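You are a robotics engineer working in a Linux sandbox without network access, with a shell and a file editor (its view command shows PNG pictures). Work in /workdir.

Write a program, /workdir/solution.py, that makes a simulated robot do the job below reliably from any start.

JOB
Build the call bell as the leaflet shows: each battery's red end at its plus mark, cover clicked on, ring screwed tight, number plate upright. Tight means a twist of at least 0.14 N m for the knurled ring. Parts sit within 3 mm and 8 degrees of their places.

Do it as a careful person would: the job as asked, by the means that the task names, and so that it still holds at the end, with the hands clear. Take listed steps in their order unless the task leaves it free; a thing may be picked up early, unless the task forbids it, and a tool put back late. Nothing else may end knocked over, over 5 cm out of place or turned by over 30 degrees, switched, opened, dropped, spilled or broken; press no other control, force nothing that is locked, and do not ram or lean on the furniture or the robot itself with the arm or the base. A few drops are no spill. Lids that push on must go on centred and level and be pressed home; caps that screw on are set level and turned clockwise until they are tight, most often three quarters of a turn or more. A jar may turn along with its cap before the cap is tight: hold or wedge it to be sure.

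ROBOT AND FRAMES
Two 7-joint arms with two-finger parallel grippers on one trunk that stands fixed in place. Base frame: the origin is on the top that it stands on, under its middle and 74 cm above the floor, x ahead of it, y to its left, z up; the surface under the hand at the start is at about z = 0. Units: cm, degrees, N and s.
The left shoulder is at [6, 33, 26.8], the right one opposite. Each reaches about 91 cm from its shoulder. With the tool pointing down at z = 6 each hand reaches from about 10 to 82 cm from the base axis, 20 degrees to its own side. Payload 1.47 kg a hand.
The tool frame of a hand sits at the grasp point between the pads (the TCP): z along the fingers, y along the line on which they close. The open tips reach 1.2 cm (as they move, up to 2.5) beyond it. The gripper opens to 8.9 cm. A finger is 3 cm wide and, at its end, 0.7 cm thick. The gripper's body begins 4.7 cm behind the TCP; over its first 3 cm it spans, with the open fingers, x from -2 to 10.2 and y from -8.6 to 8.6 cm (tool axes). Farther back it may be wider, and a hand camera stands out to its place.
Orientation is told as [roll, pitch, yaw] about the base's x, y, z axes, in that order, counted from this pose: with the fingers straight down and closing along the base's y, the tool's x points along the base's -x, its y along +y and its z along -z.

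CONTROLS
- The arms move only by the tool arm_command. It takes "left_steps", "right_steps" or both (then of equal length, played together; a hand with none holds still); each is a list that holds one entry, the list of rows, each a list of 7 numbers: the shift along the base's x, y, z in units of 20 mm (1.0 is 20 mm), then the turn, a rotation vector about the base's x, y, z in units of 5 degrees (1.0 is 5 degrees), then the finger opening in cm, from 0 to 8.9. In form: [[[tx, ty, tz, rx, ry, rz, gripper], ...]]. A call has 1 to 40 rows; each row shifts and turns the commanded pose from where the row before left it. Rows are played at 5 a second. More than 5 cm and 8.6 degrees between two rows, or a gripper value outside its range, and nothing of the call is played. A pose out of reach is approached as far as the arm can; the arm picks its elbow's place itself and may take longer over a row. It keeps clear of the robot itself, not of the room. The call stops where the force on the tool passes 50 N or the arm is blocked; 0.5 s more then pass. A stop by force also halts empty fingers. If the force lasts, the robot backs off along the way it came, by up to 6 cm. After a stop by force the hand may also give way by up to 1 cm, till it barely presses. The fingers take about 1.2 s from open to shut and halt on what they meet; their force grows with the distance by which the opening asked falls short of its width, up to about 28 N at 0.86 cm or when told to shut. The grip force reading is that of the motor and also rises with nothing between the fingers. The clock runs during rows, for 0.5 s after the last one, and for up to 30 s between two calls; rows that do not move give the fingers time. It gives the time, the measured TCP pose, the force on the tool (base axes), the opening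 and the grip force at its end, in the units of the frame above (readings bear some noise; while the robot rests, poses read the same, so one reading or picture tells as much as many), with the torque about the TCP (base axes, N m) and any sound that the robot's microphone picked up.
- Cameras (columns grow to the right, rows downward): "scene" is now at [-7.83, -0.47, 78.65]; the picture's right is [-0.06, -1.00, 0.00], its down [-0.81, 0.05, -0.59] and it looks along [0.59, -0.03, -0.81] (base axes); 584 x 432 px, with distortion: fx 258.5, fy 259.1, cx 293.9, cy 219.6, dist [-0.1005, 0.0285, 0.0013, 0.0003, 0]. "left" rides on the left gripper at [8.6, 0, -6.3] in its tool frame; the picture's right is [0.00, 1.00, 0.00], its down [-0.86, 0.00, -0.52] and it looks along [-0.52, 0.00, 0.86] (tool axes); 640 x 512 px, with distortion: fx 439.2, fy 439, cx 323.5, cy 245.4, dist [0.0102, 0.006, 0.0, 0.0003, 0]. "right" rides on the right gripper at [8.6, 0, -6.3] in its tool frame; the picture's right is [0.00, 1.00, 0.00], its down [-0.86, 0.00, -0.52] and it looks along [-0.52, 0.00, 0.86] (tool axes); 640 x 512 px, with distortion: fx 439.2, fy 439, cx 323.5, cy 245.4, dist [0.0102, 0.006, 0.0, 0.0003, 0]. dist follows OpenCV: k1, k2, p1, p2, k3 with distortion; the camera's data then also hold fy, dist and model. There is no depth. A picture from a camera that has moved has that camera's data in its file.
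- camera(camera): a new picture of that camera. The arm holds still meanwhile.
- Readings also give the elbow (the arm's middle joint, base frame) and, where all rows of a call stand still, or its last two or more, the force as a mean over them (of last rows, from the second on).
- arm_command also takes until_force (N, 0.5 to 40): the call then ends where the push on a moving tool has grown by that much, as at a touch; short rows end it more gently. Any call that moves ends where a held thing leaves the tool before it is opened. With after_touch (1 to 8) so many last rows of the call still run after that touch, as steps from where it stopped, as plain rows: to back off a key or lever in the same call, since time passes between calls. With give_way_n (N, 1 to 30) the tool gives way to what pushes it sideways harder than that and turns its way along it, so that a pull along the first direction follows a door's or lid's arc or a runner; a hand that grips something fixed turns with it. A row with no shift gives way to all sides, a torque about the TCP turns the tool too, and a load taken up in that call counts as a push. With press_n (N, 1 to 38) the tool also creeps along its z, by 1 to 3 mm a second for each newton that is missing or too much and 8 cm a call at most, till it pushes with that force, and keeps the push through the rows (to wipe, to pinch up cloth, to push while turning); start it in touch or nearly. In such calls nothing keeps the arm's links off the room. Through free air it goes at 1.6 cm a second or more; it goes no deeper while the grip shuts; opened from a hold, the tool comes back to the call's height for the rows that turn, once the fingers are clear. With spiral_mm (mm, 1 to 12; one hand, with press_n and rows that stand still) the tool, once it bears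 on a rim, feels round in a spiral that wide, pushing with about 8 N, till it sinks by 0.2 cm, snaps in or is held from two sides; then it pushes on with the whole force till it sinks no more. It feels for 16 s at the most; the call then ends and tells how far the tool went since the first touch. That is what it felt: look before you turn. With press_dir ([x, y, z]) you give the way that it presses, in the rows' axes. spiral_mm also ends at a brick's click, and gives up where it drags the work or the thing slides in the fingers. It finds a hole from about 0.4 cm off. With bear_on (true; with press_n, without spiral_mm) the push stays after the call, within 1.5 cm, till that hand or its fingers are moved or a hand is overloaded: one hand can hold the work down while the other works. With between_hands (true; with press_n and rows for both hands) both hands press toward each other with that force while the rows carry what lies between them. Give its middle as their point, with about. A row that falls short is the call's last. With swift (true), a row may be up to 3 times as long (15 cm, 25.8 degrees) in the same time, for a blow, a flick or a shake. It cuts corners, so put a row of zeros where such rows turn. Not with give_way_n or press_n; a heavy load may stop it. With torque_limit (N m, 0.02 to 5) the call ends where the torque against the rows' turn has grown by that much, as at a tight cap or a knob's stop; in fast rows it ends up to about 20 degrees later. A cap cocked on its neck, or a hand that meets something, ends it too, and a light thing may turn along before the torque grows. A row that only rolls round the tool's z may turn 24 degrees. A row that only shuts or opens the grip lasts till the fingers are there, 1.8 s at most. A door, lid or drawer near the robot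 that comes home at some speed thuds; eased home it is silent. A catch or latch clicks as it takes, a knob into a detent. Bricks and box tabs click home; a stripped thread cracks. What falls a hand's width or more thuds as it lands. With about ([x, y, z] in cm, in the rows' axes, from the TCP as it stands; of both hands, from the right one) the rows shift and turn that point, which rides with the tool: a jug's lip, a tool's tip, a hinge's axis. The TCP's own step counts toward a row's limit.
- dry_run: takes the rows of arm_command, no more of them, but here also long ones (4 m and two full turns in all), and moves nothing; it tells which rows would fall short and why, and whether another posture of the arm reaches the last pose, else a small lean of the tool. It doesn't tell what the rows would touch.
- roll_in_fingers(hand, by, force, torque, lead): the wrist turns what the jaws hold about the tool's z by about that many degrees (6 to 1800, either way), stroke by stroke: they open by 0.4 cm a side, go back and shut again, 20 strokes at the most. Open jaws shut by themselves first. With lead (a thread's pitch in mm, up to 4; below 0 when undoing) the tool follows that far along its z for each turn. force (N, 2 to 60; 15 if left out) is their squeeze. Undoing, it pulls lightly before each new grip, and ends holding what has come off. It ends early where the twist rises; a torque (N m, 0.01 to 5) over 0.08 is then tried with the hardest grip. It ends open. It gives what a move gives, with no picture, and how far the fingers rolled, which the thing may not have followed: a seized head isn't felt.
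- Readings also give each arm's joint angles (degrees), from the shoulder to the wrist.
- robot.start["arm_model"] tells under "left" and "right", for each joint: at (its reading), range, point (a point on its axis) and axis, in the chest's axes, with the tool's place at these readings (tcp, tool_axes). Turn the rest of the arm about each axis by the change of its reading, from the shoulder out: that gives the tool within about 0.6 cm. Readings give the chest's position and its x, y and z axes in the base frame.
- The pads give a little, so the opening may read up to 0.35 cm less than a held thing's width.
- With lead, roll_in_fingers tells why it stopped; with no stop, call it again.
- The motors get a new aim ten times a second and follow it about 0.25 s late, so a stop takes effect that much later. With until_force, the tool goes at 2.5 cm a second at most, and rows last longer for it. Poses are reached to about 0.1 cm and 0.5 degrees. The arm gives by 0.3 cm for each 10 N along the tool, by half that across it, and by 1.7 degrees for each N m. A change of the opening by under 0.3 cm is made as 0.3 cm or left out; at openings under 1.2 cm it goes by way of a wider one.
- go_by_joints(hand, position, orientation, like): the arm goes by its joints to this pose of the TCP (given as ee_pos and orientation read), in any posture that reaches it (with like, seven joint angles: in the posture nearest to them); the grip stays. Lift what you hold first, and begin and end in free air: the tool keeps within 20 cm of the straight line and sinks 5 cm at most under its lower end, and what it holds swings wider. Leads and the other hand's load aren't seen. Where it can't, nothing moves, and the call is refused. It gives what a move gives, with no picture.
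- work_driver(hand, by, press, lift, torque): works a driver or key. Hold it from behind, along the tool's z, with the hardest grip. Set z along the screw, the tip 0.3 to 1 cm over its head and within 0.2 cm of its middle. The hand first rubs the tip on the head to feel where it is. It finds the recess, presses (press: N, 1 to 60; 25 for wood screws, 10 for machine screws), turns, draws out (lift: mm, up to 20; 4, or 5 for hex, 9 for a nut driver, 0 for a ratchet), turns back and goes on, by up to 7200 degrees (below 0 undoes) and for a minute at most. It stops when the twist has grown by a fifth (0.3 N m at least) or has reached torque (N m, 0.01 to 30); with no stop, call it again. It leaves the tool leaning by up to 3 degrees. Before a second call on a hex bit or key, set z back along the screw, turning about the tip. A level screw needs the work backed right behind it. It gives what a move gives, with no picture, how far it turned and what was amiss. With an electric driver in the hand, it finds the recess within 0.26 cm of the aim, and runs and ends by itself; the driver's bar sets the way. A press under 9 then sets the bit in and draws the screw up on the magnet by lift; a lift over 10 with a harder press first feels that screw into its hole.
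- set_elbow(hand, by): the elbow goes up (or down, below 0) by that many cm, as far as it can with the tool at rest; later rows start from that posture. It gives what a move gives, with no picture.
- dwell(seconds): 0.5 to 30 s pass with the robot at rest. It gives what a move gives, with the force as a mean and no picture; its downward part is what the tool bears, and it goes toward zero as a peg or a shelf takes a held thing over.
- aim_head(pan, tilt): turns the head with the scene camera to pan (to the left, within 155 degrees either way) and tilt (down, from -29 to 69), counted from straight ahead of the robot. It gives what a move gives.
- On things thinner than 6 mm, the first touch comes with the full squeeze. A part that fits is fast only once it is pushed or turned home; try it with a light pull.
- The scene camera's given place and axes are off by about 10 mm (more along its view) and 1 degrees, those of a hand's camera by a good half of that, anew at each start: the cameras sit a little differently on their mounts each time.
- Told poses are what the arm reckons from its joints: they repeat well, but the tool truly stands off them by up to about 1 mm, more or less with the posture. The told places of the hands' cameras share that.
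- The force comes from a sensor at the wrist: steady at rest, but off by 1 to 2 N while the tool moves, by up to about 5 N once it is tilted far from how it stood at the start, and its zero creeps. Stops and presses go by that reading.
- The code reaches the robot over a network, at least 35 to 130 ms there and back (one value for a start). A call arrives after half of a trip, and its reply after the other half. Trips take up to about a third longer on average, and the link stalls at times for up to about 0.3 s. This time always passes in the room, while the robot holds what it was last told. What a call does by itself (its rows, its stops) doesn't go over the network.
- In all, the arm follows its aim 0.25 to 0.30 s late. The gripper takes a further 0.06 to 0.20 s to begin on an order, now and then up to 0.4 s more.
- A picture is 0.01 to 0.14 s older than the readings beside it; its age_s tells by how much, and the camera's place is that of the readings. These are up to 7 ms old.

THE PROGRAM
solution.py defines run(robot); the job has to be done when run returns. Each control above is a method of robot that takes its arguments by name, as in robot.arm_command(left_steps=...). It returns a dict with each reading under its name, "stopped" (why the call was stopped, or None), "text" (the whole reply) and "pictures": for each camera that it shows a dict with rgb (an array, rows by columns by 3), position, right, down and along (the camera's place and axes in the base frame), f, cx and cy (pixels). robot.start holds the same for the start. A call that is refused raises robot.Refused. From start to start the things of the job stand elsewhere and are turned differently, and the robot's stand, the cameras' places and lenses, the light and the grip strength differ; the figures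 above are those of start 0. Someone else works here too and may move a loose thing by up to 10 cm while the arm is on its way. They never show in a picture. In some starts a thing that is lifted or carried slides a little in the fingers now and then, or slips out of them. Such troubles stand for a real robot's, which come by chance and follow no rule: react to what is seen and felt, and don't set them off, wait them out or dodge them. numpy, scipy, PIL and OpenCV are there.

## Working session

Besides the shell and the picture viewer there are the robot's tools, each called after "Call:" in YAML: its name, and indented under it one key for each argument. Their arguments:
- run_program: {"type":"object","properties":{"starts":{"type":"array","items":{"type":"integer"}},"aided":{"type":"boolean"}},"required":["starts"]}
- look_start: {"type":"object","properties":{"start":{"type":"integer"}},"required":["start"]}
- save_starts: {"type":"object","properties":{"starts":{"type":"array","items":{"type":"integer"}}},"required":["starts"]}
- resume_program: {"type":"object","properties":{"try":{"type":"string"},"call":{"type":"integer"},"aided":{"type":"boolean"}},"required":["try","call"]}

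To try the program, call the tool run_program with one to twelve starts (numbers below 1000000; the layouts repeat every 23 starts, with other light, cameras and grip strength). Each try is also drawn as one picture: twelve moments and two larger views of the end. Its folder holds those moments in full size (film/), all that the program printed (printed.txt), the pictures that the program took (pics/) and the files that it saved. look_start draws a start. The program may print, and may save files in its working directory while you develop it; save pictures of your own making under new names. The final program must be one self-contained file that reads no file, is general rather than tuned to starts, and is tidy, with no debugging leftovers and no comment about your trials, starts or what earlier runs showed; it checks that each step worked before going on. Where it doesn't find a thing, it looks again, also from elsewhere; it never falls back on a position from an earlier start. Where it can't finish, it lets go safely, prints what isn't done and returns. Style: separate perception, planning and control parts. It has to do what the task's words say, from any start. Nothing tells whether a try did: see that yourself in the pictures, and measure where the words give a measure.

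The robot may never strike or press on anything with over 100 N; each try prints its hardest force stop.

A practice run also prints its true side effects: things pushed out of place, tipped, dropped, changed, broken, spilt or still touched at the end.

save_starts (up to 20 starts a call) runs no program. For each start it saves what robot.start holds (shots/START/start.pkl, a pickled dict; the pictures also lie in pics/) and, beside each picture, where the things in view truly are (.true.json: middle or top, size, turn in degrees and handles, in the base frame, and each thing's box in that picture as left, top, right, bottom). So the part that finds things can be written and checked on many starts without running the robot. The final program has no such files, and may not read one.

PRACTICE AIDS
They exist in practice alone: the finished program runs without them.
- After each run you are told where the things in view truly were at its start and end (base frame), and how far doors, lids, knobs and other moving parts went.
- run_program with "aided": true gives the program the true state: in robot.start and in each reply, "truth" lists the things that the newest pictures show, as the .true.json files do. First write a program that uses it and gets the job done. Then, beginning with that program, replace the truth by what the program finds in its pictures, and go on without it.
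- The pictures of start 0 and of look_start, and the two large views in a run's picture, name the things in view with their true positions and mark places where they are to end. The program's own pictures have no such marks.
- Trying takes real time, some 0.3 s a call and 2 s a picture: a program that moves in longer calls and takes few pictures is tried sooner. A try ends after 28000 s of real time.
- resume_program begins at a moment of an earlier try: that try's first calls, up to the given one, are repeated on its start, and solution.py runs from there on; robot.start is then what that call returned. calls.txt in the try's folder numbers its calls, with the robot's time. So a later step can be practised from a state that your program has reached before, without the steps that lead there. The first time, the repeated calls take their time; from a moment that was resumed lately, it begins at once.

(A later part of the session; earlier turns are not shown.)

```bash
cd /workdir && cat src/e_control.py src/g_job.py
```

```text
# ======================================================================================
# Control
# ======================================================================================

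STILL = np.zeros(6)
DOWNWARD = [0.0, 0.0, -1.0]


class Link:
    """The line to the robot; it keeps the newest readings and what the microphone has picked up."""

    def __init__(self, robot):
        self.robot, self.readings = robot, robot.start
        self.heard = ""

    def call(self, name, **arguments):
        try:
            reply = getattr(self.robot, name)(**arguments)
        except self.robot.Refused as refusal:
            raise NoWay(f"{name} was refused: {refusal}") from None
        if "left_ee_pos" in reply:
            self.readings = reply
        self.heard += " ".join(line for line in reply["text"].splitlines() if line.startswith("heard"))
        return reply


class Arm:
    """One arm with its gripper, and what that holds."""

    FLIP = turn(y=180)

    def __init__(self, link, hand):
        self.link, self.hand = link, hand
        self.chain = Chain(link.robot.start, hand)
        self.rest = self.joints
        self.order = WIDE_OPEN
        self.load = self.grip = self.hold = None

    def read(self, name):
        return np.array(self.link.readings[f"{self.hand}_{name}"], float)

    @property
    def tool(self):
        axes = Rotation.from_euler("xyz", self.read("orientation"), degrees=True).as_matrix()
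        return pose(self.read("ee_pos"), axes) @ self.FLIP

    @property
    def joints(self):
        return self.read("joint angles")

    @property
    def opening(self):
        return float(self.read("grip_width"))

    def holds(self, width):
        """Whether the fingers have halted on something of that width."""
        return max(width - 0.65, 0.12) < self.opening < width + 0.35

    def track_load(self):
        """Keeps the load's pose with the tool's, and notices when it has gone."""
        if self.load is not None:
            self.load.frame = self.tool @ self.hold
            if not self.holds(self.grip.width):
                part, self.load = self.load, None
                part.frame = standing(*part.frame[:2, 3], 0, yaw_of(part.frame))
                raise Trouble(f"the {part.kind} slipped out of the fingers")

    def play(self, steps, **options):
        """Plays rows of shifts and turns; tells why they were stopped, or None."""
        rows = [[*(step[:3] / 2).tolist(), *(step[3:] / 5).tolist(), float(self.order)] for step in np.array(steps, float)]
        for first in range(0, len(rows), 40):
            stopped = self.link.call("arm_command", **{f"{self.hand}_steps": [rows[first:first + 40]]}, **options)["stopped"]
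            self.track_load()
            if stopped:
                return stopped
        return None

    def line(self, goal, speed=10.0, **options):
        """Moves the tool straight to the goal at about speed cm a second."""
        offset, spin = difference(goal, self.tool)
        count = int(np.ceil(max(np.linalg.norm(offset) * 5 / speed, np.linalg.norm(spin) / 5, 1)))
        return self.play([np.r_[offset, spin] / count] * count + [STILL], **options)

    def rise(self, height, speed=6.0):
        return self.line(shift(z=height) @ self.tool, speed)

    def settle(self, goal):
        """Moves to the goal in free air and corrects what is left."""
        for _ in range(3):
            offset, spin = difference(goal, self.tool)
            if np.linalg.norm(offset) < 0.03 and np.linalg.norm(spin) < 0.4:
                break
            if self.line(goal, 3.0, until_force=12):
                raise Trouble(f"the {self.hand} hand met something on its way")

    def feel(self, goal, speed=0.6, force=4.5):
        """Moves slowly towards the goal till something is touched; tells how far above the goal the tool ends."""
        self.line(goal, speed, until_force=force)
        return self.tool[2, 3] - goal[2, 3]

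    def press(self, force, seconds=2.0, **options):
        """Pushes straight down with that force; tells the height that the tool would have if the arm were rigid."""
        self.play([STILL] * int(5 * seconds), press_n=force, press_dir=DOWNWARD, **options)
        return self.tool[2, 3]

    def open(self, opening):
        self.order = min(opening, WIDE_OPEN)
        if abs(self.opening - self.order) > 0.1:
            self.play([STILL] * 2)

    def go(self, joints):
        """Goes to a posture by the joints."""
        tool = self.chain.forward(joints)[0][0]
        angles = Rotation.from_matrix((tool @ self.FLIP)[:3, :3]).as_euler("xyz", degrees=True)
        reply = self.link.call("go_by_joints", hand=self.hand, position=tool[:3, 3].tolist(),
                               orientation=angles.tolist(), like=np.asarray(joints).tolist())
        self.track_load()
        if reply["stopped"]:
            raise Trouble(f"the {self.hand} arm was stopped: {reply['stopped']}")


class Mover:
    """Takes one arm at a time through free air; the other one waits at its rest."""

    def __init__(self, planner):
        self.planner, self.arms = planner, planner.arms
        self.active = self.arms[0]

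    def clear_view(self):
        """Lifts both hands and takes them to rests at the sides."""
        for arm in self.arms:
            arm.rise(max(0.0, 38 - arm.tool[2, 3]), 12)
            arm.rest = arm.joints
        for arm in reversed(self.arms):
            self.follow(arm, arm.chain.postures(rest_pose(arm)[None])[0])
            arm.rest = arm.joints

    def follow(self, arm, postures):
        """Goes to the first of the postures to which there is a clear way; tells which one that was."""
        for index, joints in enumerate(postures[:6]):
            stops = self.planner.route(arm, joints)
            if stops is not None:
                try:
                    for stop in stops:
                        arm.go(stop)
                    return index
                except NoWay:
                    continue
        raise NoWay(f"there is no clear way for the {arm.hand} arm")

    def park(self):
        if np.abs(self.active.joints - self.active.rest).max() > 10:
            self.follow(self.active, [self.active.rest])

    def travel(self, arm, postures):
        if arm is not self.active and len(postures):
            self.park()
            self.active = arm
        return self.follow(arm, postures)

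    def by_turns(self):
        """The arms, the working one first."""
        return sorted(self.arms, key=lambda arm: arm is not self.active)


# ======================================================================================
# The job: building the bell
# ======================================================================================

STEPS = ("battery", "battery", "cover", "module", "button", "ring", "plate")
TIGHT_RING = shift(*COLLAR, 1.5)
TWIST = 0.24


class Builder:
    """Fits the parts one after the other, and checks each."""

    def __init__(self, robot):
        self.link, self.world = Link(robot), World()
        self.planner = Planner(self.world, [Arm(self.link, "left"), Arm(self.link, "right")])
        self.mover = Mover(self.planner)
        self.scout = Scout(self.link, self.mover)
        self.foot = self.scout.foot
        self.seats, self.todo = {}, list(STEPS)

    def build(self):
        self.seats = seats(self.scout.survey())
        while self.todo:
            part = self.world.first(self.todo[0])
            if part is None:
                raise Trouble(f"no {self.todo[0]} was found")
            self.scout.mount(part, self.fit(part))
            self.todo.pop(0)

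    def fit(self, part):
        """Brings a part to its seat and makes it fast there, over again where that fails; returns the seat."""
        failures = 0
        for _ in range(12):
            arm = self.mover.active
            try:
                if arm.load is None:
                    self.scout.locate(part)
                    seat = self.seat_under(part)
                    if seat is not None:
                        return self.fasten(part, seat)
                    arm, failures = self.pick(part), 0
                self.put(arm, give_up=failures >= 3)
            except Trouble as trouble:
                print(f"{part.kind}: {trouble}")
                failures += 1
        raise Trouble(f"the {part.kind} could not be fitted")

    def goals(self, part):
        return [goal for seat in self.seats[part.kind] for goal in alike(part, self.foot.frame @ seat)]

    def seat_under(self, part):
        """The seat in which the part sits, or on which it only needs to be pressed home; else None."""
        for seat in self.seats[part.kind]:
            side, height, angle = misfit(part, self.foot.frame @ seat)
            print("   misfit %.2f %.2f %.1f" % (side, height, angle))  # DEV
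            limits = {"battery": (0.4, 1.1, 16), "cover": (0.3, 1.0, 8), "button": (0.16, 0.2, 7), "ring": (0.25, 0.3, 5)}
            if all(np.array([side, height, angle]) < limits.get(part.kind, (0.22, 0.2, 6))) and height > -0.6:
                return seat
        return None

    def pick(self, part):
        """Takes a part with the arm and the grip that suit it best; returns the arm."""
        plans = self.planner.transfers(self.mover.by_turns(), part, self.goals(part), self.planner.free_places(part, self.foot))
        print("plans", [(p.arm.hand, round(p.cost, 1), p.grip.cost) for p in plans[:4]])  # DEV
        for _, arm, grip, joints in plans[:6]:
            try:
                self.scout.prepare(arm)
                arm.open(grip.wide)
                self.mover.travel(arm, [joints])
                break
            except NoWay:
                continue
        else:
            raise Trouble("there is no way to get hold of it")
        self.scout.check_part(arm, part)
        grasp, lift = part.frame @ grip.grasp, part.frame[:3, 2]
        above = pose(PICK_LIFT * lift) @ grasp
        try:
            arm.settle(pose((part.shape.top - HANDLING[part.kind].tips + 0.5) * lift) @ grasp)
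            if arm.feel(grasp, 1.5, 5) > 0.25:
                raise Trouble("the fingers met something on the way down")
            arm.open(0.0)
            if not arm.holds(grip.width):
                raise Trouble("the fingers did not close on it")
        except Trouble:
            arm.open(grip.wide)
            arm.line(above, 6)
            raise
        offset = apply(inverse(arm.tool), grasp[:3, 3]) * (1, 0, 1)
        arm.load, arm.grip, arm.hold = part, grip, pose(offset) @ grip.hold
        arm.line(pose(4.0 * lift) @ arm.tool, 5)
        self.scout.check_load(arm)
        return arm

    def put(self, arm, give_up):
        """Brings the load to its seat or, where this grip will not do for that, to a free place on the table."""
        part = arm.load
        cost, goal, joints = self.planner.placing(arm, part, arm.grip, arm.hold, self.goals(part))
        if give_up or cost > 7 and part.kind != "plate" or cost == np.inf:
            return self.set_aside(arm)
        seat, entry = inverse(self.foot.frame) @ goal, HANDLING[part.kind].entry
        self.mover.travel(arm, [joints])
        for height in (entry + 0.5, entry + 0.3):
            self.scout.check_foot(arm, self.scout.check_load(arm))
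            goal = self.foot.frame @ seat @ inverse(arm.hold)
            arm.settle(pose(goal[:3, 3] * (1, 1, 0) + UP * max(arm.tool[2, 3], goal[2, 3] + height), goal[:3, :3]))
            arm.settle(shift(z=height) @ goal)
        self.insert(arm, goal)
        self.let_go(arm)

    def insert(self, arm, goal):
        """Lowers the load into its seat, feeling for the way in where it catches."""
        handling = HANDLING[arm.load.kind]
        height = arm.feel(shift(z=-0.25) @ goal) - 0.25
        print("   first touch %.2f" % height)  # DEV
        if height > 0.2 and handling.push:
            height = arm.press(handling.push, spiral_mm=2.5) - goal[2, 3]
            print("   after spiral %.2f" % height)  # DEV
        if height > max(handling.entry - 0.25, 0.3) or arm.load.kind == "ring" and height > 0.35:
            arm.line(shift(z=handling.entry + 2.5) @ goal, 5)
            raise Trouble("it did not go into its seat")

    def let_go(self, arm):
        part, arm.load = arm.load, None
        arm.open(arm.grip.loose)
        arm.rise(part.shape.top - HANDLING[part.kind].tips + 2.0)

    def set_aside(self, arm):
        """Puts the load down on a free place."""
        part = arm.load
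        cost, goal, joints = self.planner.placing(arm, part, arm.grip, arm.hold, self.planner.free_places(part, self.foot))
        if cost == np.inf:
            raise Trouble("there is no free place for it")
        self.mover.travel(arm, [joints])
        goal = goal @ inverse(arm.hold)
        arm.feel(shift(z=1.0) @ goal, 2.5)
        arm.feel(shift(z=-0.6) @ goal, 0.8)
        self.let_go(arm)

    def fasten(self, part, seat):
        """Does what a part needs once it is on its seat; returns the seat in which it ends."""
        if part.kind == "ring":
            self.tighten(part)
            return TIGHT_RING
        if part.kind in ("battery", "cover"):
            self.press_home(part, seat)
        self.seats[part.kind] = [other for other in self.seats[part.kind] if other is not seat]
        return seat

    def press_home(self, part, seat):
        """Presses on the middle of a part with the shut fingertips, and checks that it is down."""
        arm = self.mover.active
        top = apply(self.foot.frame @ seat, part.shape.top * UP)
        presses = self.planner.presses(arm, top, [part])
        arm.open(0.0)
        tool = presses[self.mover.travel(arm, [joints for _, joints in presses])][0]
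        arm.settle(shift(z=1.5) @ tool)
        print("   touch %.2f" % (arm.feel(shift(z=-0.3) @ tool) - 0.3))  # DEV
        height = arm.press(36 if part.kind == "cover" else 30, 3) - tool[2, 3]
        print("   pressed %.2f" % height, self.link.heard)  # DEV
        arm.line(shift(z=3) @ tool, 4)
        arm.open(5.0)
        self.scout.locate(part)
        side, height, angle = misfit(part, self.foot.frame @ seat)
        print("   misfit %.2f %.2f %.1f" % (side, height, angle))  # DEV
        if side > 0.25 or height > 0.2 or angle > 6:
            raise Trouble("it is not home yet")

    def tighten(self, ring):
        """Screws the ring down, stroke by stroke, till the twist shows that it is tight."""
        grip = Grip(ring)
        opening, turned = grip.width + 0.75, 0
        for _ in range(14):
            ring.frame = self.foot.frame @ shift(*COLLAR, max(1.9 - 0.4 * turned / 800, 1.7))
            plans = [(*self.planner.stroke(arm, ring, grip, opening), arm) for arm in self.mover.by_turns()]
            angle, tool, joints, arm = max(plans, key=lambda plan: plan[0] + 120 * (plan[3] is self.mover.active))
            if angle < 45:
                raise Trouble("no hand has room to turn it")
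            self.scout.prepare(arm)
            arm.open(opening)
            grasp = inverse(self.foot.frame) @ tool
            self.mover.travel(arm, [joints])
            self.scout.check_foot(arm, self.scout.snap(arm))
            tool = self.foot.frame @ grasp
            arm.settle(shift(z=2.0) @ tool)
            try:
                if arm.feel(tool, 1.5, 5) > 0.3:
                    raise Trouble("the fingers met something on the way down")
                arm.open(0.0)
                if not arm.holds(grip.width):
                    raise Trouble("the fingers did not close on it")
                idle = arm.read("moment")[2]
                stopped = arm.play([(0, 0, 0, 0, 0, -6)] * (angle // 6), press_n=8, torque_limit=TWIST)
                twist = arm.read("moment")[2] - idle
            finally:
                arm.open(opening)
                arm.rise(4.0)
            turned += angle
            print("   stroke", angle, turned, "twist %.2f" % twist, stopped)  # DEV
            if stopped:
                return
        raise Trouble("it does not get tight")

    def finish(self):
        """Lets go of what is still held and takes the hands clear."""
        arm = self.mover.active
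        for step in (lambda: arm.load is None or self.set_aside(arm), self.mover.park):
            try:
                step()
            except Trouble as trouble:
                print(trouble)


def run(robot):
    builder = Builder(robot)
    try:
        builder.build()
        print("The call bell is built.")
    except Trouble as trouble:
        print(f"Not done: {', '.join(builder.todo)} ({trouble})")
    builder.finish()
```

```bash
cd /workdir && cat src/f_scout.py src/c3_scene.py
```

```text
# ======================================================================================
# The job: looking around
# ======================================================================================

STATIONS = [(0, 38, 36), (0, 24, 8), (0, 46, 10), (0, 68, 10),
            (1, 26, -20), (0, 12, 14), (0, 62, 34), (0, 84, 8), (1, 48, -32), (1, 68, -16), (1, 12, -12)]
KIT = {"battery": 2, "cover": 1, "module": 1, "button": 1, "ring": 1, "plate": 1}


class Scout:
    """Takes the pictures that perception needs, and keeps the world up to date."""

    def __init__(self, link, mover):
        self.link, self.mover, self.planner, self.arms = link, mover, mover.planner, mover.arms
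        self.world = self.planner.world
        pictures = link.robot.start["pictures"]
        self.cameras = {arm: Camera(inverse(arm.tool) @ told_pose(pictures[arm.hand])) for arm in self.arms}
        self.foot, self.fitted = Thing("foot"), []

    def robot_bodies(self, looking=None):
        bodies = [solid.corners() for solid in MAST]
        for arm in self.arms:
            bodies += arm.chain.bodies(arm.joints)[:1 if arm is looking else None]
        return bodies

    def snap(self, arm):
        picture = self.link.call("camera", camera=arm.hand)["pictures"][arm.hand]
        return View(self.cameras[arm], picture, arm.opening, self.robot_bodies(arm))

    def look_at(self, arm, target, distance, earlier=(), **options):
        self.mover.travel(arm, self.planner.viewpoints(arm, target, distance, [view.eye for view in earlier], **options))
        return self.snap(arm)

    def overview(self):
        """A picture from the head."""
        self.link.call("aim_head", pan=10, tilt=60)
        view = View(Camera(), self.link.call("camera", camera="scene")["pictures"]["scene"], robot_bodies=self.robot_bodies())
        view.camera.table = table_colour([view])
        return view

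    def tour(self, stations):
        """Wide views from those of the stations that can be reached."""
        views = []
        for index, x, y in stations:
            try:
                views.append(self.look_at(self.arms[index], np.array([x, y, 0.0]), 52, tilts=(0, 10, 20)))
            except NoWay:
                continue
        for camera in {view.camera for view in views if view.camera.table is None}:
            camera.table = table_colour([view for view in views if view.camera is camera])
        return views

    def survey(self):
        """Finds the whole kit and what stands around it; returns the ways to the plus marks."""
        self.mover.clear_view()
        overview, views, stations = self.overview(), self.tour(STATIONS[:4]), STATIONS[4:]
        while True:
            leaflets = search_for(Thing("leaflet"), views + [overview], [])[:1]
            feet = search_for(self.foot, views, leaflets)
            if leaflets and feet or not stations:
                break
            views += self.tour([stations.pop(0)])
        if not feet:
            raise Trouble("the foot is nowhere to be seen")
        self.foot.frame = feet[0].frame
        self.world.things, self.world.unseen = leaflets + [self.foot], 12.0
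        self.take_stock(views)
        self.world.unseen = 3.0
        close = self.calibrate(self.arms[0])
        for leaflet in leaflets:
            leaflet.frame = Search(leaflet, views, []).refine(leaflet.frame, (1.2, 1.2, 0, 0, 0, 2)).frame
        while not self.take_stock(views) and stations:
            views += self.tour([stations.pop(0)])
        self.world.unseen = 0.0
        return find_plus_marks(self.foot, close)

    def take_stock(self, views):
        """Finds the boards, the parts and the cloth afresh; tells whether nothing is missing."""
        things = self.world.things = self.world.all("leaflet", "foot")
        things += find_boards(views, things)
        for kind, count in list(KIT.items())[:-1]:
            things += search_for(Thing(kind), views, things)[:count]
        for board in self.world.all("parts board"):
            things += filter(None, [find_plate(board, views, self.world.besides(board))])
        for board in self.world.all("battery board"):
            face_cradles(board, views, self.world.besides(board))
        self.world.cloth = find_cloth(views, things)
        print("stock", [(t.kind, t.middle.round(1).tolist(), round(yaw_of(t.frame)), round(t.score, 2)) for t in things])  # DEV
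        return all(len(self.world.all(kind)) == count for kind, count in KIT.items())

    def calibrate(self, arm):
        """Learns how the arm's camera sits, from views all round the foot; returns those views."""
        camera = self.cameras[arm]
        for _ in range(3):
            views = []
            for distance, tilts in ((31, (0, 16)), (21, (44, 31)), (29, (44, 31)), (20, (0, 16)), (23, (44, 31))):
                views.append(self.look_at(arm, self.foot.middle, distance, views, tilts=tilts))
            if camera.table is None:
                camera.table = table_colour(views)
            if calibrate(camera, self.foot, views, self.world.besides(self.foot)):
                return views
            self.find_again(self.foot, arm, views[-1:])
        raise Trouble(f"the {arm.hand} camera could not be matched to the foot")

    def prepare(self, arm):
        if not self.cameras[arm].calibrated:
            self.calibrate(arm)

    def find_again(self, thing, arm, views):
        """Searches for a thing that is not where it was: in these views, then around its last place, then everywhere."""
        def tries():
            yield views
            wide = []
            for distance in (38, 48):
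                if self.planner.viewpoints(arm, thing.middle, distance):
                    wide.append(self.look_at(arm, thing.middle, distance, wide))
                    yield wide
            yield self.tour(STATIONS[:4])
            if arm.load is None:
                yield self.tour(STATIONS[4:])

        others = self.world.besides(thing)
        on_foot = self.world.besides(thing, self.foot) + [Thing(kind, self.foot.frame @ seat) for kind, seat in self.fitted]
        for group in filter(None, tries()):
            found = search_for(thing, group, others)
            if not found and thing is not self.foot:
                found = search_for(thing, group, on_foot, lambda places: self.foot.distance(places) < 1.0, (FLOOR, 2.4, 3.5))
            print("again", thing.kind, [(t.middle.round(1).tolist(), round(t.score, 2)) for t in found])  # DEV
            if found:
                thing.frame = found[0].frame
                return
        raise Trouble(f"the {thing.kind} is nowhere to be seen")

    def close_views(self, target):
        """Two close views of a spot from different sides, by the working arm if it can."""
        for arm in self.mover.by_turns():
            for distance in (20, 27, 36):
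                if self.planner.viewpoints(arm, target, distance):
                    self.prepare(arm)
                    first = self.look_at(arm, target, distance)
                    return arm, [first, self.look_at(arm, target, distance, [first])]
        raise NoWay("no hand can get a look at it")

    def locate(self, part):
        """Finds exactly how a part lies, and the things right beside it."""
        for _ in range(4):
            arm, views = self.close_views(part.middle)
            if self.foot.distance(part.middle) < 3.5 and not self.refit(self.foot, views):
                self.find_foot(arm, views[-1])
            scores = pin_down(part, views, self.world.besides(part))
            print("locate", part.kind, part.middle, "yaw %.1f tilt %.1f" % (yaw_of(part.frame), angle_between(part.frame[:3, 2], UP)), scores)  # DEV
            if scores.min() > 0.5 and scores.mean() > 0.6:
                for board in self.world.all("battery board", "parts board"):
                    if board.distance(part.middle) < 3.5 and self.refit(board, views) and board.shape.studs:
                        face_cradles(board, views, self.world.besides(board))
                        print("   board", board.middle, yaw_of(board.frame))  # DEV
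                return
            self.find_again(part, arm, views[-1:])
        raise Trouble(f"the {part.kind} cannot be made out clearly")

    def refit(self, thing, views):
        """Corrects the pose of the foot or a board; tells whether the views show it about where it was."""
        fit = thing.at(thing.frame)
        shares = fit_edges(fit, views, self.world.besides(thing), ON_TABLE, (8, 5, 3, 1.5))
        print("   refit", thing.kind, shares, np.r_[difference(fit.frame, thing.frame)])  # DEV
        if shares.mean() > 0.35:
            thing.frame = standing(*fit.frame[:2, 3], 0, yaw_of(fit.frame))
        return shares.mean() > 0.35

    def find_foot(self, arm, view):
        """Finds the foot after it has been moved."""
        for _ in range(3):
            self.find_again(self.foot, arm, [view])
            view = self.look_at(arm, self.foot.middle, 26)
            if follow_foot(self.foot, view, self.world.besides(self.foot)):
                return
        raise Trouble("the foot cannot be made out clearly")

    def check_foot(self, arm, view):
        """Corrects the foot's pose by a view from above it, or finds it again and gives up the present move."""
        if not follow_foot(self.foot, view, self.world.besides(self.foot)):
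            self.find_foot(arm, view)
            raise Trouble("the foot has been moved")

    def check_part(self, arm, part):
        """Corrects a part's pose by a view from right above it."""
        view, seen = self.snap(arm), part.at(part.frame)
        share = fit_edges(seen, [view], self.world.besides(part), (0.15, 0.15, 0.01, 0.3, 0.3, 2), (6, 4, 2, 1.5))[0]
        print("   check", part.kind, "%.2f" % share, np.r_[difference(seen.frame, part.frame)])  # DEV
        if share < 0.33 or np.linalg.norm(seen.middle - part.middle) > 0.45:
            raise Trouble(f"the {part.kind} is no longer where it was")
        part.frame = seen.frame

    def check_load(self, arm):
        """Finds how the load sits in the fingers; returns the view."""
        view = self.snap(arm)
        arm.load.frame = view.tool @ arm.hold
        if fit_load(arm.load, view) < 0.45:
            raise Trouble(f"the {arm.load.kind} cannot be made out in the fingers")
        arm.hold = inverse(view.tool) @ arm.load.frame
        return view

    def mount(self, part, seat):
        """Notes that a part now belongs to the foot."""
        self.world.things.remove(part)
        self.fitted.append((part.kind, seat))
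        self.foot.shape = foot_shape([(SHAPES[kind], frame) for kind, frame in self.fitted])


# ======================================================================================
# Perception: what stands where
# ======================================================================================

LEVELS = (0.0, 1.0)
CONVINCING = 0.55
ON_TABLE = (0.3, 0.3, 0.01, 0.03, 0.03, 2)


def table_colour(views):
    """The commonest colour of the top in front of the robot."""
    spots = grid(np.arange(12.0, 80), np.arange(-30.0, 35), [0])
    samples = []
    for view in views:
        pixels = view.project(spots)
        samples.append(view.read(view.rgb, pixels[view.read(open_pixels(view, ()), pixels) > 0]) + 1)
    samples = np.concatenate(samples)
    samples = samples[samples.sum(1) > 0.6 * np.median(samples.sum(1))]
    hues = np.log(samples[:, [0, 2]] / samples[:, 1:2])
    near = cKDTree(hues).query_ball_point(hues[::10], 0.05)
    return np.median(samples[max(near, key=len)], axis=0)


def within_reach(places):
    return (places[:, 0] > -12) & (np.linalg.norm(places[:, :2], axis=1) < 105) & (np.abs(places[:, 1]) < 68)


def search_for(thing, views, others, allowed=within_reach, levels=LEVELS):
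    """The convincing finds of a thing that stands on the table or, if it is a part, at one of the levels; best first."""
    rests = [shift(z=level) for level in (levels if thing.kind in PARTS else [0.0])]
    found = []
    for find in Search(thing, views, others).find(rests, allowed):
        if find.score > CONVINCING - 0.15 * (thing.kind == "leaflet") and all(
                np.linalg.norm(find.middle - other.middle) > 0.55 * thing.shape.reach for other in found):
            found.append(find)
    return found


def find_boards(views, others):
    """The two boards: of all that look like one, the best two that do not overlap."""
    pairs = [(a, b) for a in search_for(Thing("battery board"), views, others) + [None]
             for b in search_for(Thing("parts board"), views, others) + [None]
             if a is None or b is None or np.linalg.norm(a.middle - b.middle) > 14]
    boards = [board for board in max(pairs, key=lambda pair: sum(b.score for b in pair if b)) if board]
    for board in boards:
        fit_edges(board, views, others, ON_TABLE)
    return boards


def face_cradles(board, views, others):
    """Turns the battery board so that its posts are on the side where the views show them."""
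    feet = np.array([stud.frame[:3, 3] for stud in board.shape.studs])
    sides = [board.frame, board.frame @ turn(z=180)]
    contrasts = []
    for frame in sides:
        values = [0.0]
        for view in views:
            patches = apply(frame, feet[:, None] + spread_over(0.45, 0.55, [-0.2], 7))
            shown = view.shows(patches.reshape(-1, 3), others).reshape(patches.shape[:2]).all(1)
            greys = np.log(view.read(view.rgb, view.project(patches[shown])).sum(-1) + 20)
            values += list(greys.std(1))
        contrasts.append(np.median(values))
    board.frame = sides[int(np.argmax(contrasts))]


def find_plate(board, views, others):
    """The plate in its stand, at either side of the parts board; the board is turned to match."""
    search = Search(Thing("plate"), views, others)
    tries = []
    for side in (board.frame, board.frame @ turn(z=180)):
        plate = search.refine(side @ STAND, (0.25, 0.25, 0, 1, 1, 1.5), 6)
        plate.score = search.score(plate)
        tries.append((plate, side))
    plate, board.frame = max(tries, key=lambda pair: pair[0].score)
    return plate if plate.score > 0.45 else None


def find_cloth(views, things):
    """Points that fill the room which the red cloth may take up, or None."""
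    step = 1.25
    xs, ys = np.arange(0, 115, step), np.arange(-60, 75, step)
    points = grid(xs, ys, np.arange(0.6, 13.5, step))
    votes, vetoes = np.zeros(len(points), bool), np.zeros(len(points), bool)
    for view in views:
        mask = cv2.morphologyEx(np.uint8(likeness(view, "cloth") > 0.5), cv2.MORPH_CLOSE, np.ones((11, 11)))
        pixels = view.project(points)
        shown = view.read(open_pixels(view, things), pixels) > 0
        votes |= shown & (view.read(mask, pixels) > 0)
        vetoes |= shown & (view.read(mask, pixels) == 0)
    filled = (votes & ~vetoes).reshape(len(xs), len(ys), -1)
    _, labels, stats, _ = cv2.connectedComponentsWithStats(np.uint8(filled[..., :2].any(2)))
    ground = (labels > 0) & (stats[labels, cv2.CC_STAT_AREA] * step ** 2 > 50)
    heights = 1.5 + 1.7 * step * distance_transform_edt(ground)
    filled &= ground[..., None] & (points[:, 2].reshape(filled.shape) < heights[..., None])
    return cKDTree(points[filled.ravel()]) if filled.any() else None


def find_plus_marks(foot, views):
    """For each battery bay, the way along the foot's y (1 or -1) to its red plus mark."""
    cross = np.r_[spread_over(0.4, 0, [1.7]), spread_over(0, 0.4, [1.7])]
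    ways = []
    for bay in BAYS:
        redness = []
        for way in (-1, 1):
            points = apply(foot.frame, cross + (bay, HOLDER[1] + 1.63 * way, 0))
            colours = np.concatenate([view.read(view.rgb, view.project(points[view.shows(points, [foot])])) for view in views])
            redness.append(np.median(colours[:, 0] - colours[:, 1]) if len(colours) else np.nan)
        if not abs(redness[1] - redness[0]) > 8:
            raise Trouble("the plus marks cannot be made out")
        ways.append(1 if redness[1] > redness[0] else -1)
    return ways


def calibrate(camera, foot, views, others):
    """Finds how a camera truly sits on its hand from several views of the foot; tells whether they agree."""
    corners = foot.shape.solids[0].corners()
    sightings = []
    for view in views:
        search = Search(foot, [view], others)
        seen = search.refine(foot.frame, (1.0, 1.0, 0.5, 0.5, 0.5, 4), 15)
        if fit_edges(seen, [view], others, (0.5, 0.5, 0.5, 1, 1, 2), (6, 4, 2, 1.5))[0] > 0.35:
            sightings.append((view, view.project(apply(seen.frame, corners))))
    if len(sightings) < max(3, len(views) - 1):
        return False

    def misses(values):
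        camera.error, foot.frame = nudge(values[:6]), standing(values[6], values[7], 0, values[8])
        return np.r_[np.ravel([view.project(apply(foot.frame, corners)) - pixels for view, pixels in sightings]) / 2, values[:6]]

    misses(least_squares(misses, [0, 0, 0, 0, 0, 0, *foot.frame[:2, 3], yaw_of(foot.frame)], loss="soft_l1").x)
    camera.calibrated = True
    shares = fit_edges(foot, views, others, (0.3, 0.3, 0.001, 0.001, 0.001, 2), (6, 4, 3, 2, 1.5), camera=camera)
    print("calibrate", shares, np.r_[difference(camera.error, np.eye(4))], foot.frame[:3, 3], yaw_of(foot.frame))  # DEV
    camera.calibrated = shares.min() > 0.25
    if not camera.calibrated:
        camera.error = np.eye(4)
    return camera.calibrated


def straightened(thing):
    """The pose of a thing; one that is round about its x is rolled so that its z points up."""
    if thing.shape.axis != 0:
        return thing.frame
    along = thing.frame[:3, 0]
    side = unit(np.cross(UP, along))
    return pose(thing.middle, np.c_[along, side, np.cross(along, side)]) @ pose(-thing.shape.middle)


def levelled(thing):
    """The thing's pose if it lies flat on the table or a board, or None if it clearly does not."""
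    frame = straightened(thing)
    tilt = angle_between(frame[:3, 2], UP)
    frame = turned_about(thing.middle, unit(np.cross(frame[:3, 2], UP)) * tilt, frame)
    sink = min((level - frame[2, 3] for level in LEVELS), key=abs)
    return shift(z=sink) @ frame if tilt < 7 and abs(sink) < 0.45 else None


def pin_down(thing, views, others):
    """Fits a part in all its freedoms to close views, starting from its pose; returns its score in each view."""
    supports = [other for other in others if other.kind == "foot" and other.distance(thing.middle) < 3.5]
    apart = [other for other in others if other not in supports]
    search = Search(thing, views, apart, supports)
    spread = np.array((0.5, 0.5, 0.1, 2, 2, 4) if thing.kind == "plate" else (0.5, 0.5, 0.5, 14, 14, 8))
    fits = []
    for scale in (1.0, 1.0, 1.3, 0.3):
        fit = search.refine(thing.frame, scale * spread, 15)
        fits.append((fit_edges(fit, views, others, (0.3, 0.3, 0.3, 4, 4, 4)).mean(), fit))
    share, best = max(fits, key=lambda pair: pair[0])
    frame = levelled(best)
    if frame is not None and not any(foot.distance(best.frame[:3, 3]) < 0.3 for foot in supports):
        flat = thing.at(frame)
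        if fit_edges(flat, views, others, (0.3, 0.3, 0.01, 0.05, 0.05, 3), (4, 3, 2, 1.5)).mean() > share - 0.12:
            best = flat
    thing.frame = straightened(best)
    return np.array([Search(thing, [view], apart, supports).score(thing) for view in views])


def fit_load(part, view):
    """Fits a part that the fingers hold; they let it slide and swing only between their pads. Returns its score."""
    axes = view.tool[:3, :3]
    level = np.c_[unit(np.cross(axes[:, 1], UP)), axes[:, 1], UP]
    search = Search(part, [view], ())
    steady = part.at(part.frame)
    best = (fit_edges(steady, [view], (), (0.15, 0.05, 0.004, 0.1, 0.7, 0.3), (8, 5, 3, 2, 1.5), level)[0] + 0.1, steady)
    report = [best[0]]  # DEV
    for scale in (0.5, 1.0, 1.5):
        slid = search.refine(part.frame, scale * np.array((0.5, 0.04, 0.5, 0.5, 12, 0.5)), 15, axes=axes)
        share = fit_edges(slid, [view], (), (0.2, 0.05, 0.2, 0.3, 3, 0.3), axes=axes)[0]
        best = max(best, (share, slid), key=lambda pair: pair[0])
        report += [share]  # DEV
    change = np.r_[difference(inverse(view.tool) @ best[1].frame, inverse(view.tool) @ part.frame)]  # DEV
    part.frame = best[1].frame
    print("   load", part.kind, np.array(report), "change", change, "score %.2f" % search.score(part))  # DEV
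    return search.score(part)


def follow_foot(foot, view, others):
    """Corrects the foot's pose by one close view; tells whether the view shows it about where it was."""
    fits = []
    for start in (foot.frame, Search(foot, [view], others).refine(foot.frame, (0.4, 0.4, 0, 0, 0, 2), 9).frame):
        fit = foot.at(start)
        fits.append((fit_edges(fit, [view], others, (0.2, 0.2, 0.02, 0.08, 0.08, 1), (6, 4, 2, 1.5))[0] + 0.05 * (not fits), fit))
    share, fit = max(fits, key=lambda pair: pair[0])
    print("   foot", np.array([f[0] for f in fits]), "change", np.r_[difference(fit.frame, foot.frame)])  # DEV
    if share > 0.4:
        foot.frame = standing(*fit.frame[:2, 3], 0, yaw_of(fit.frame))
    return share > 0.4
```

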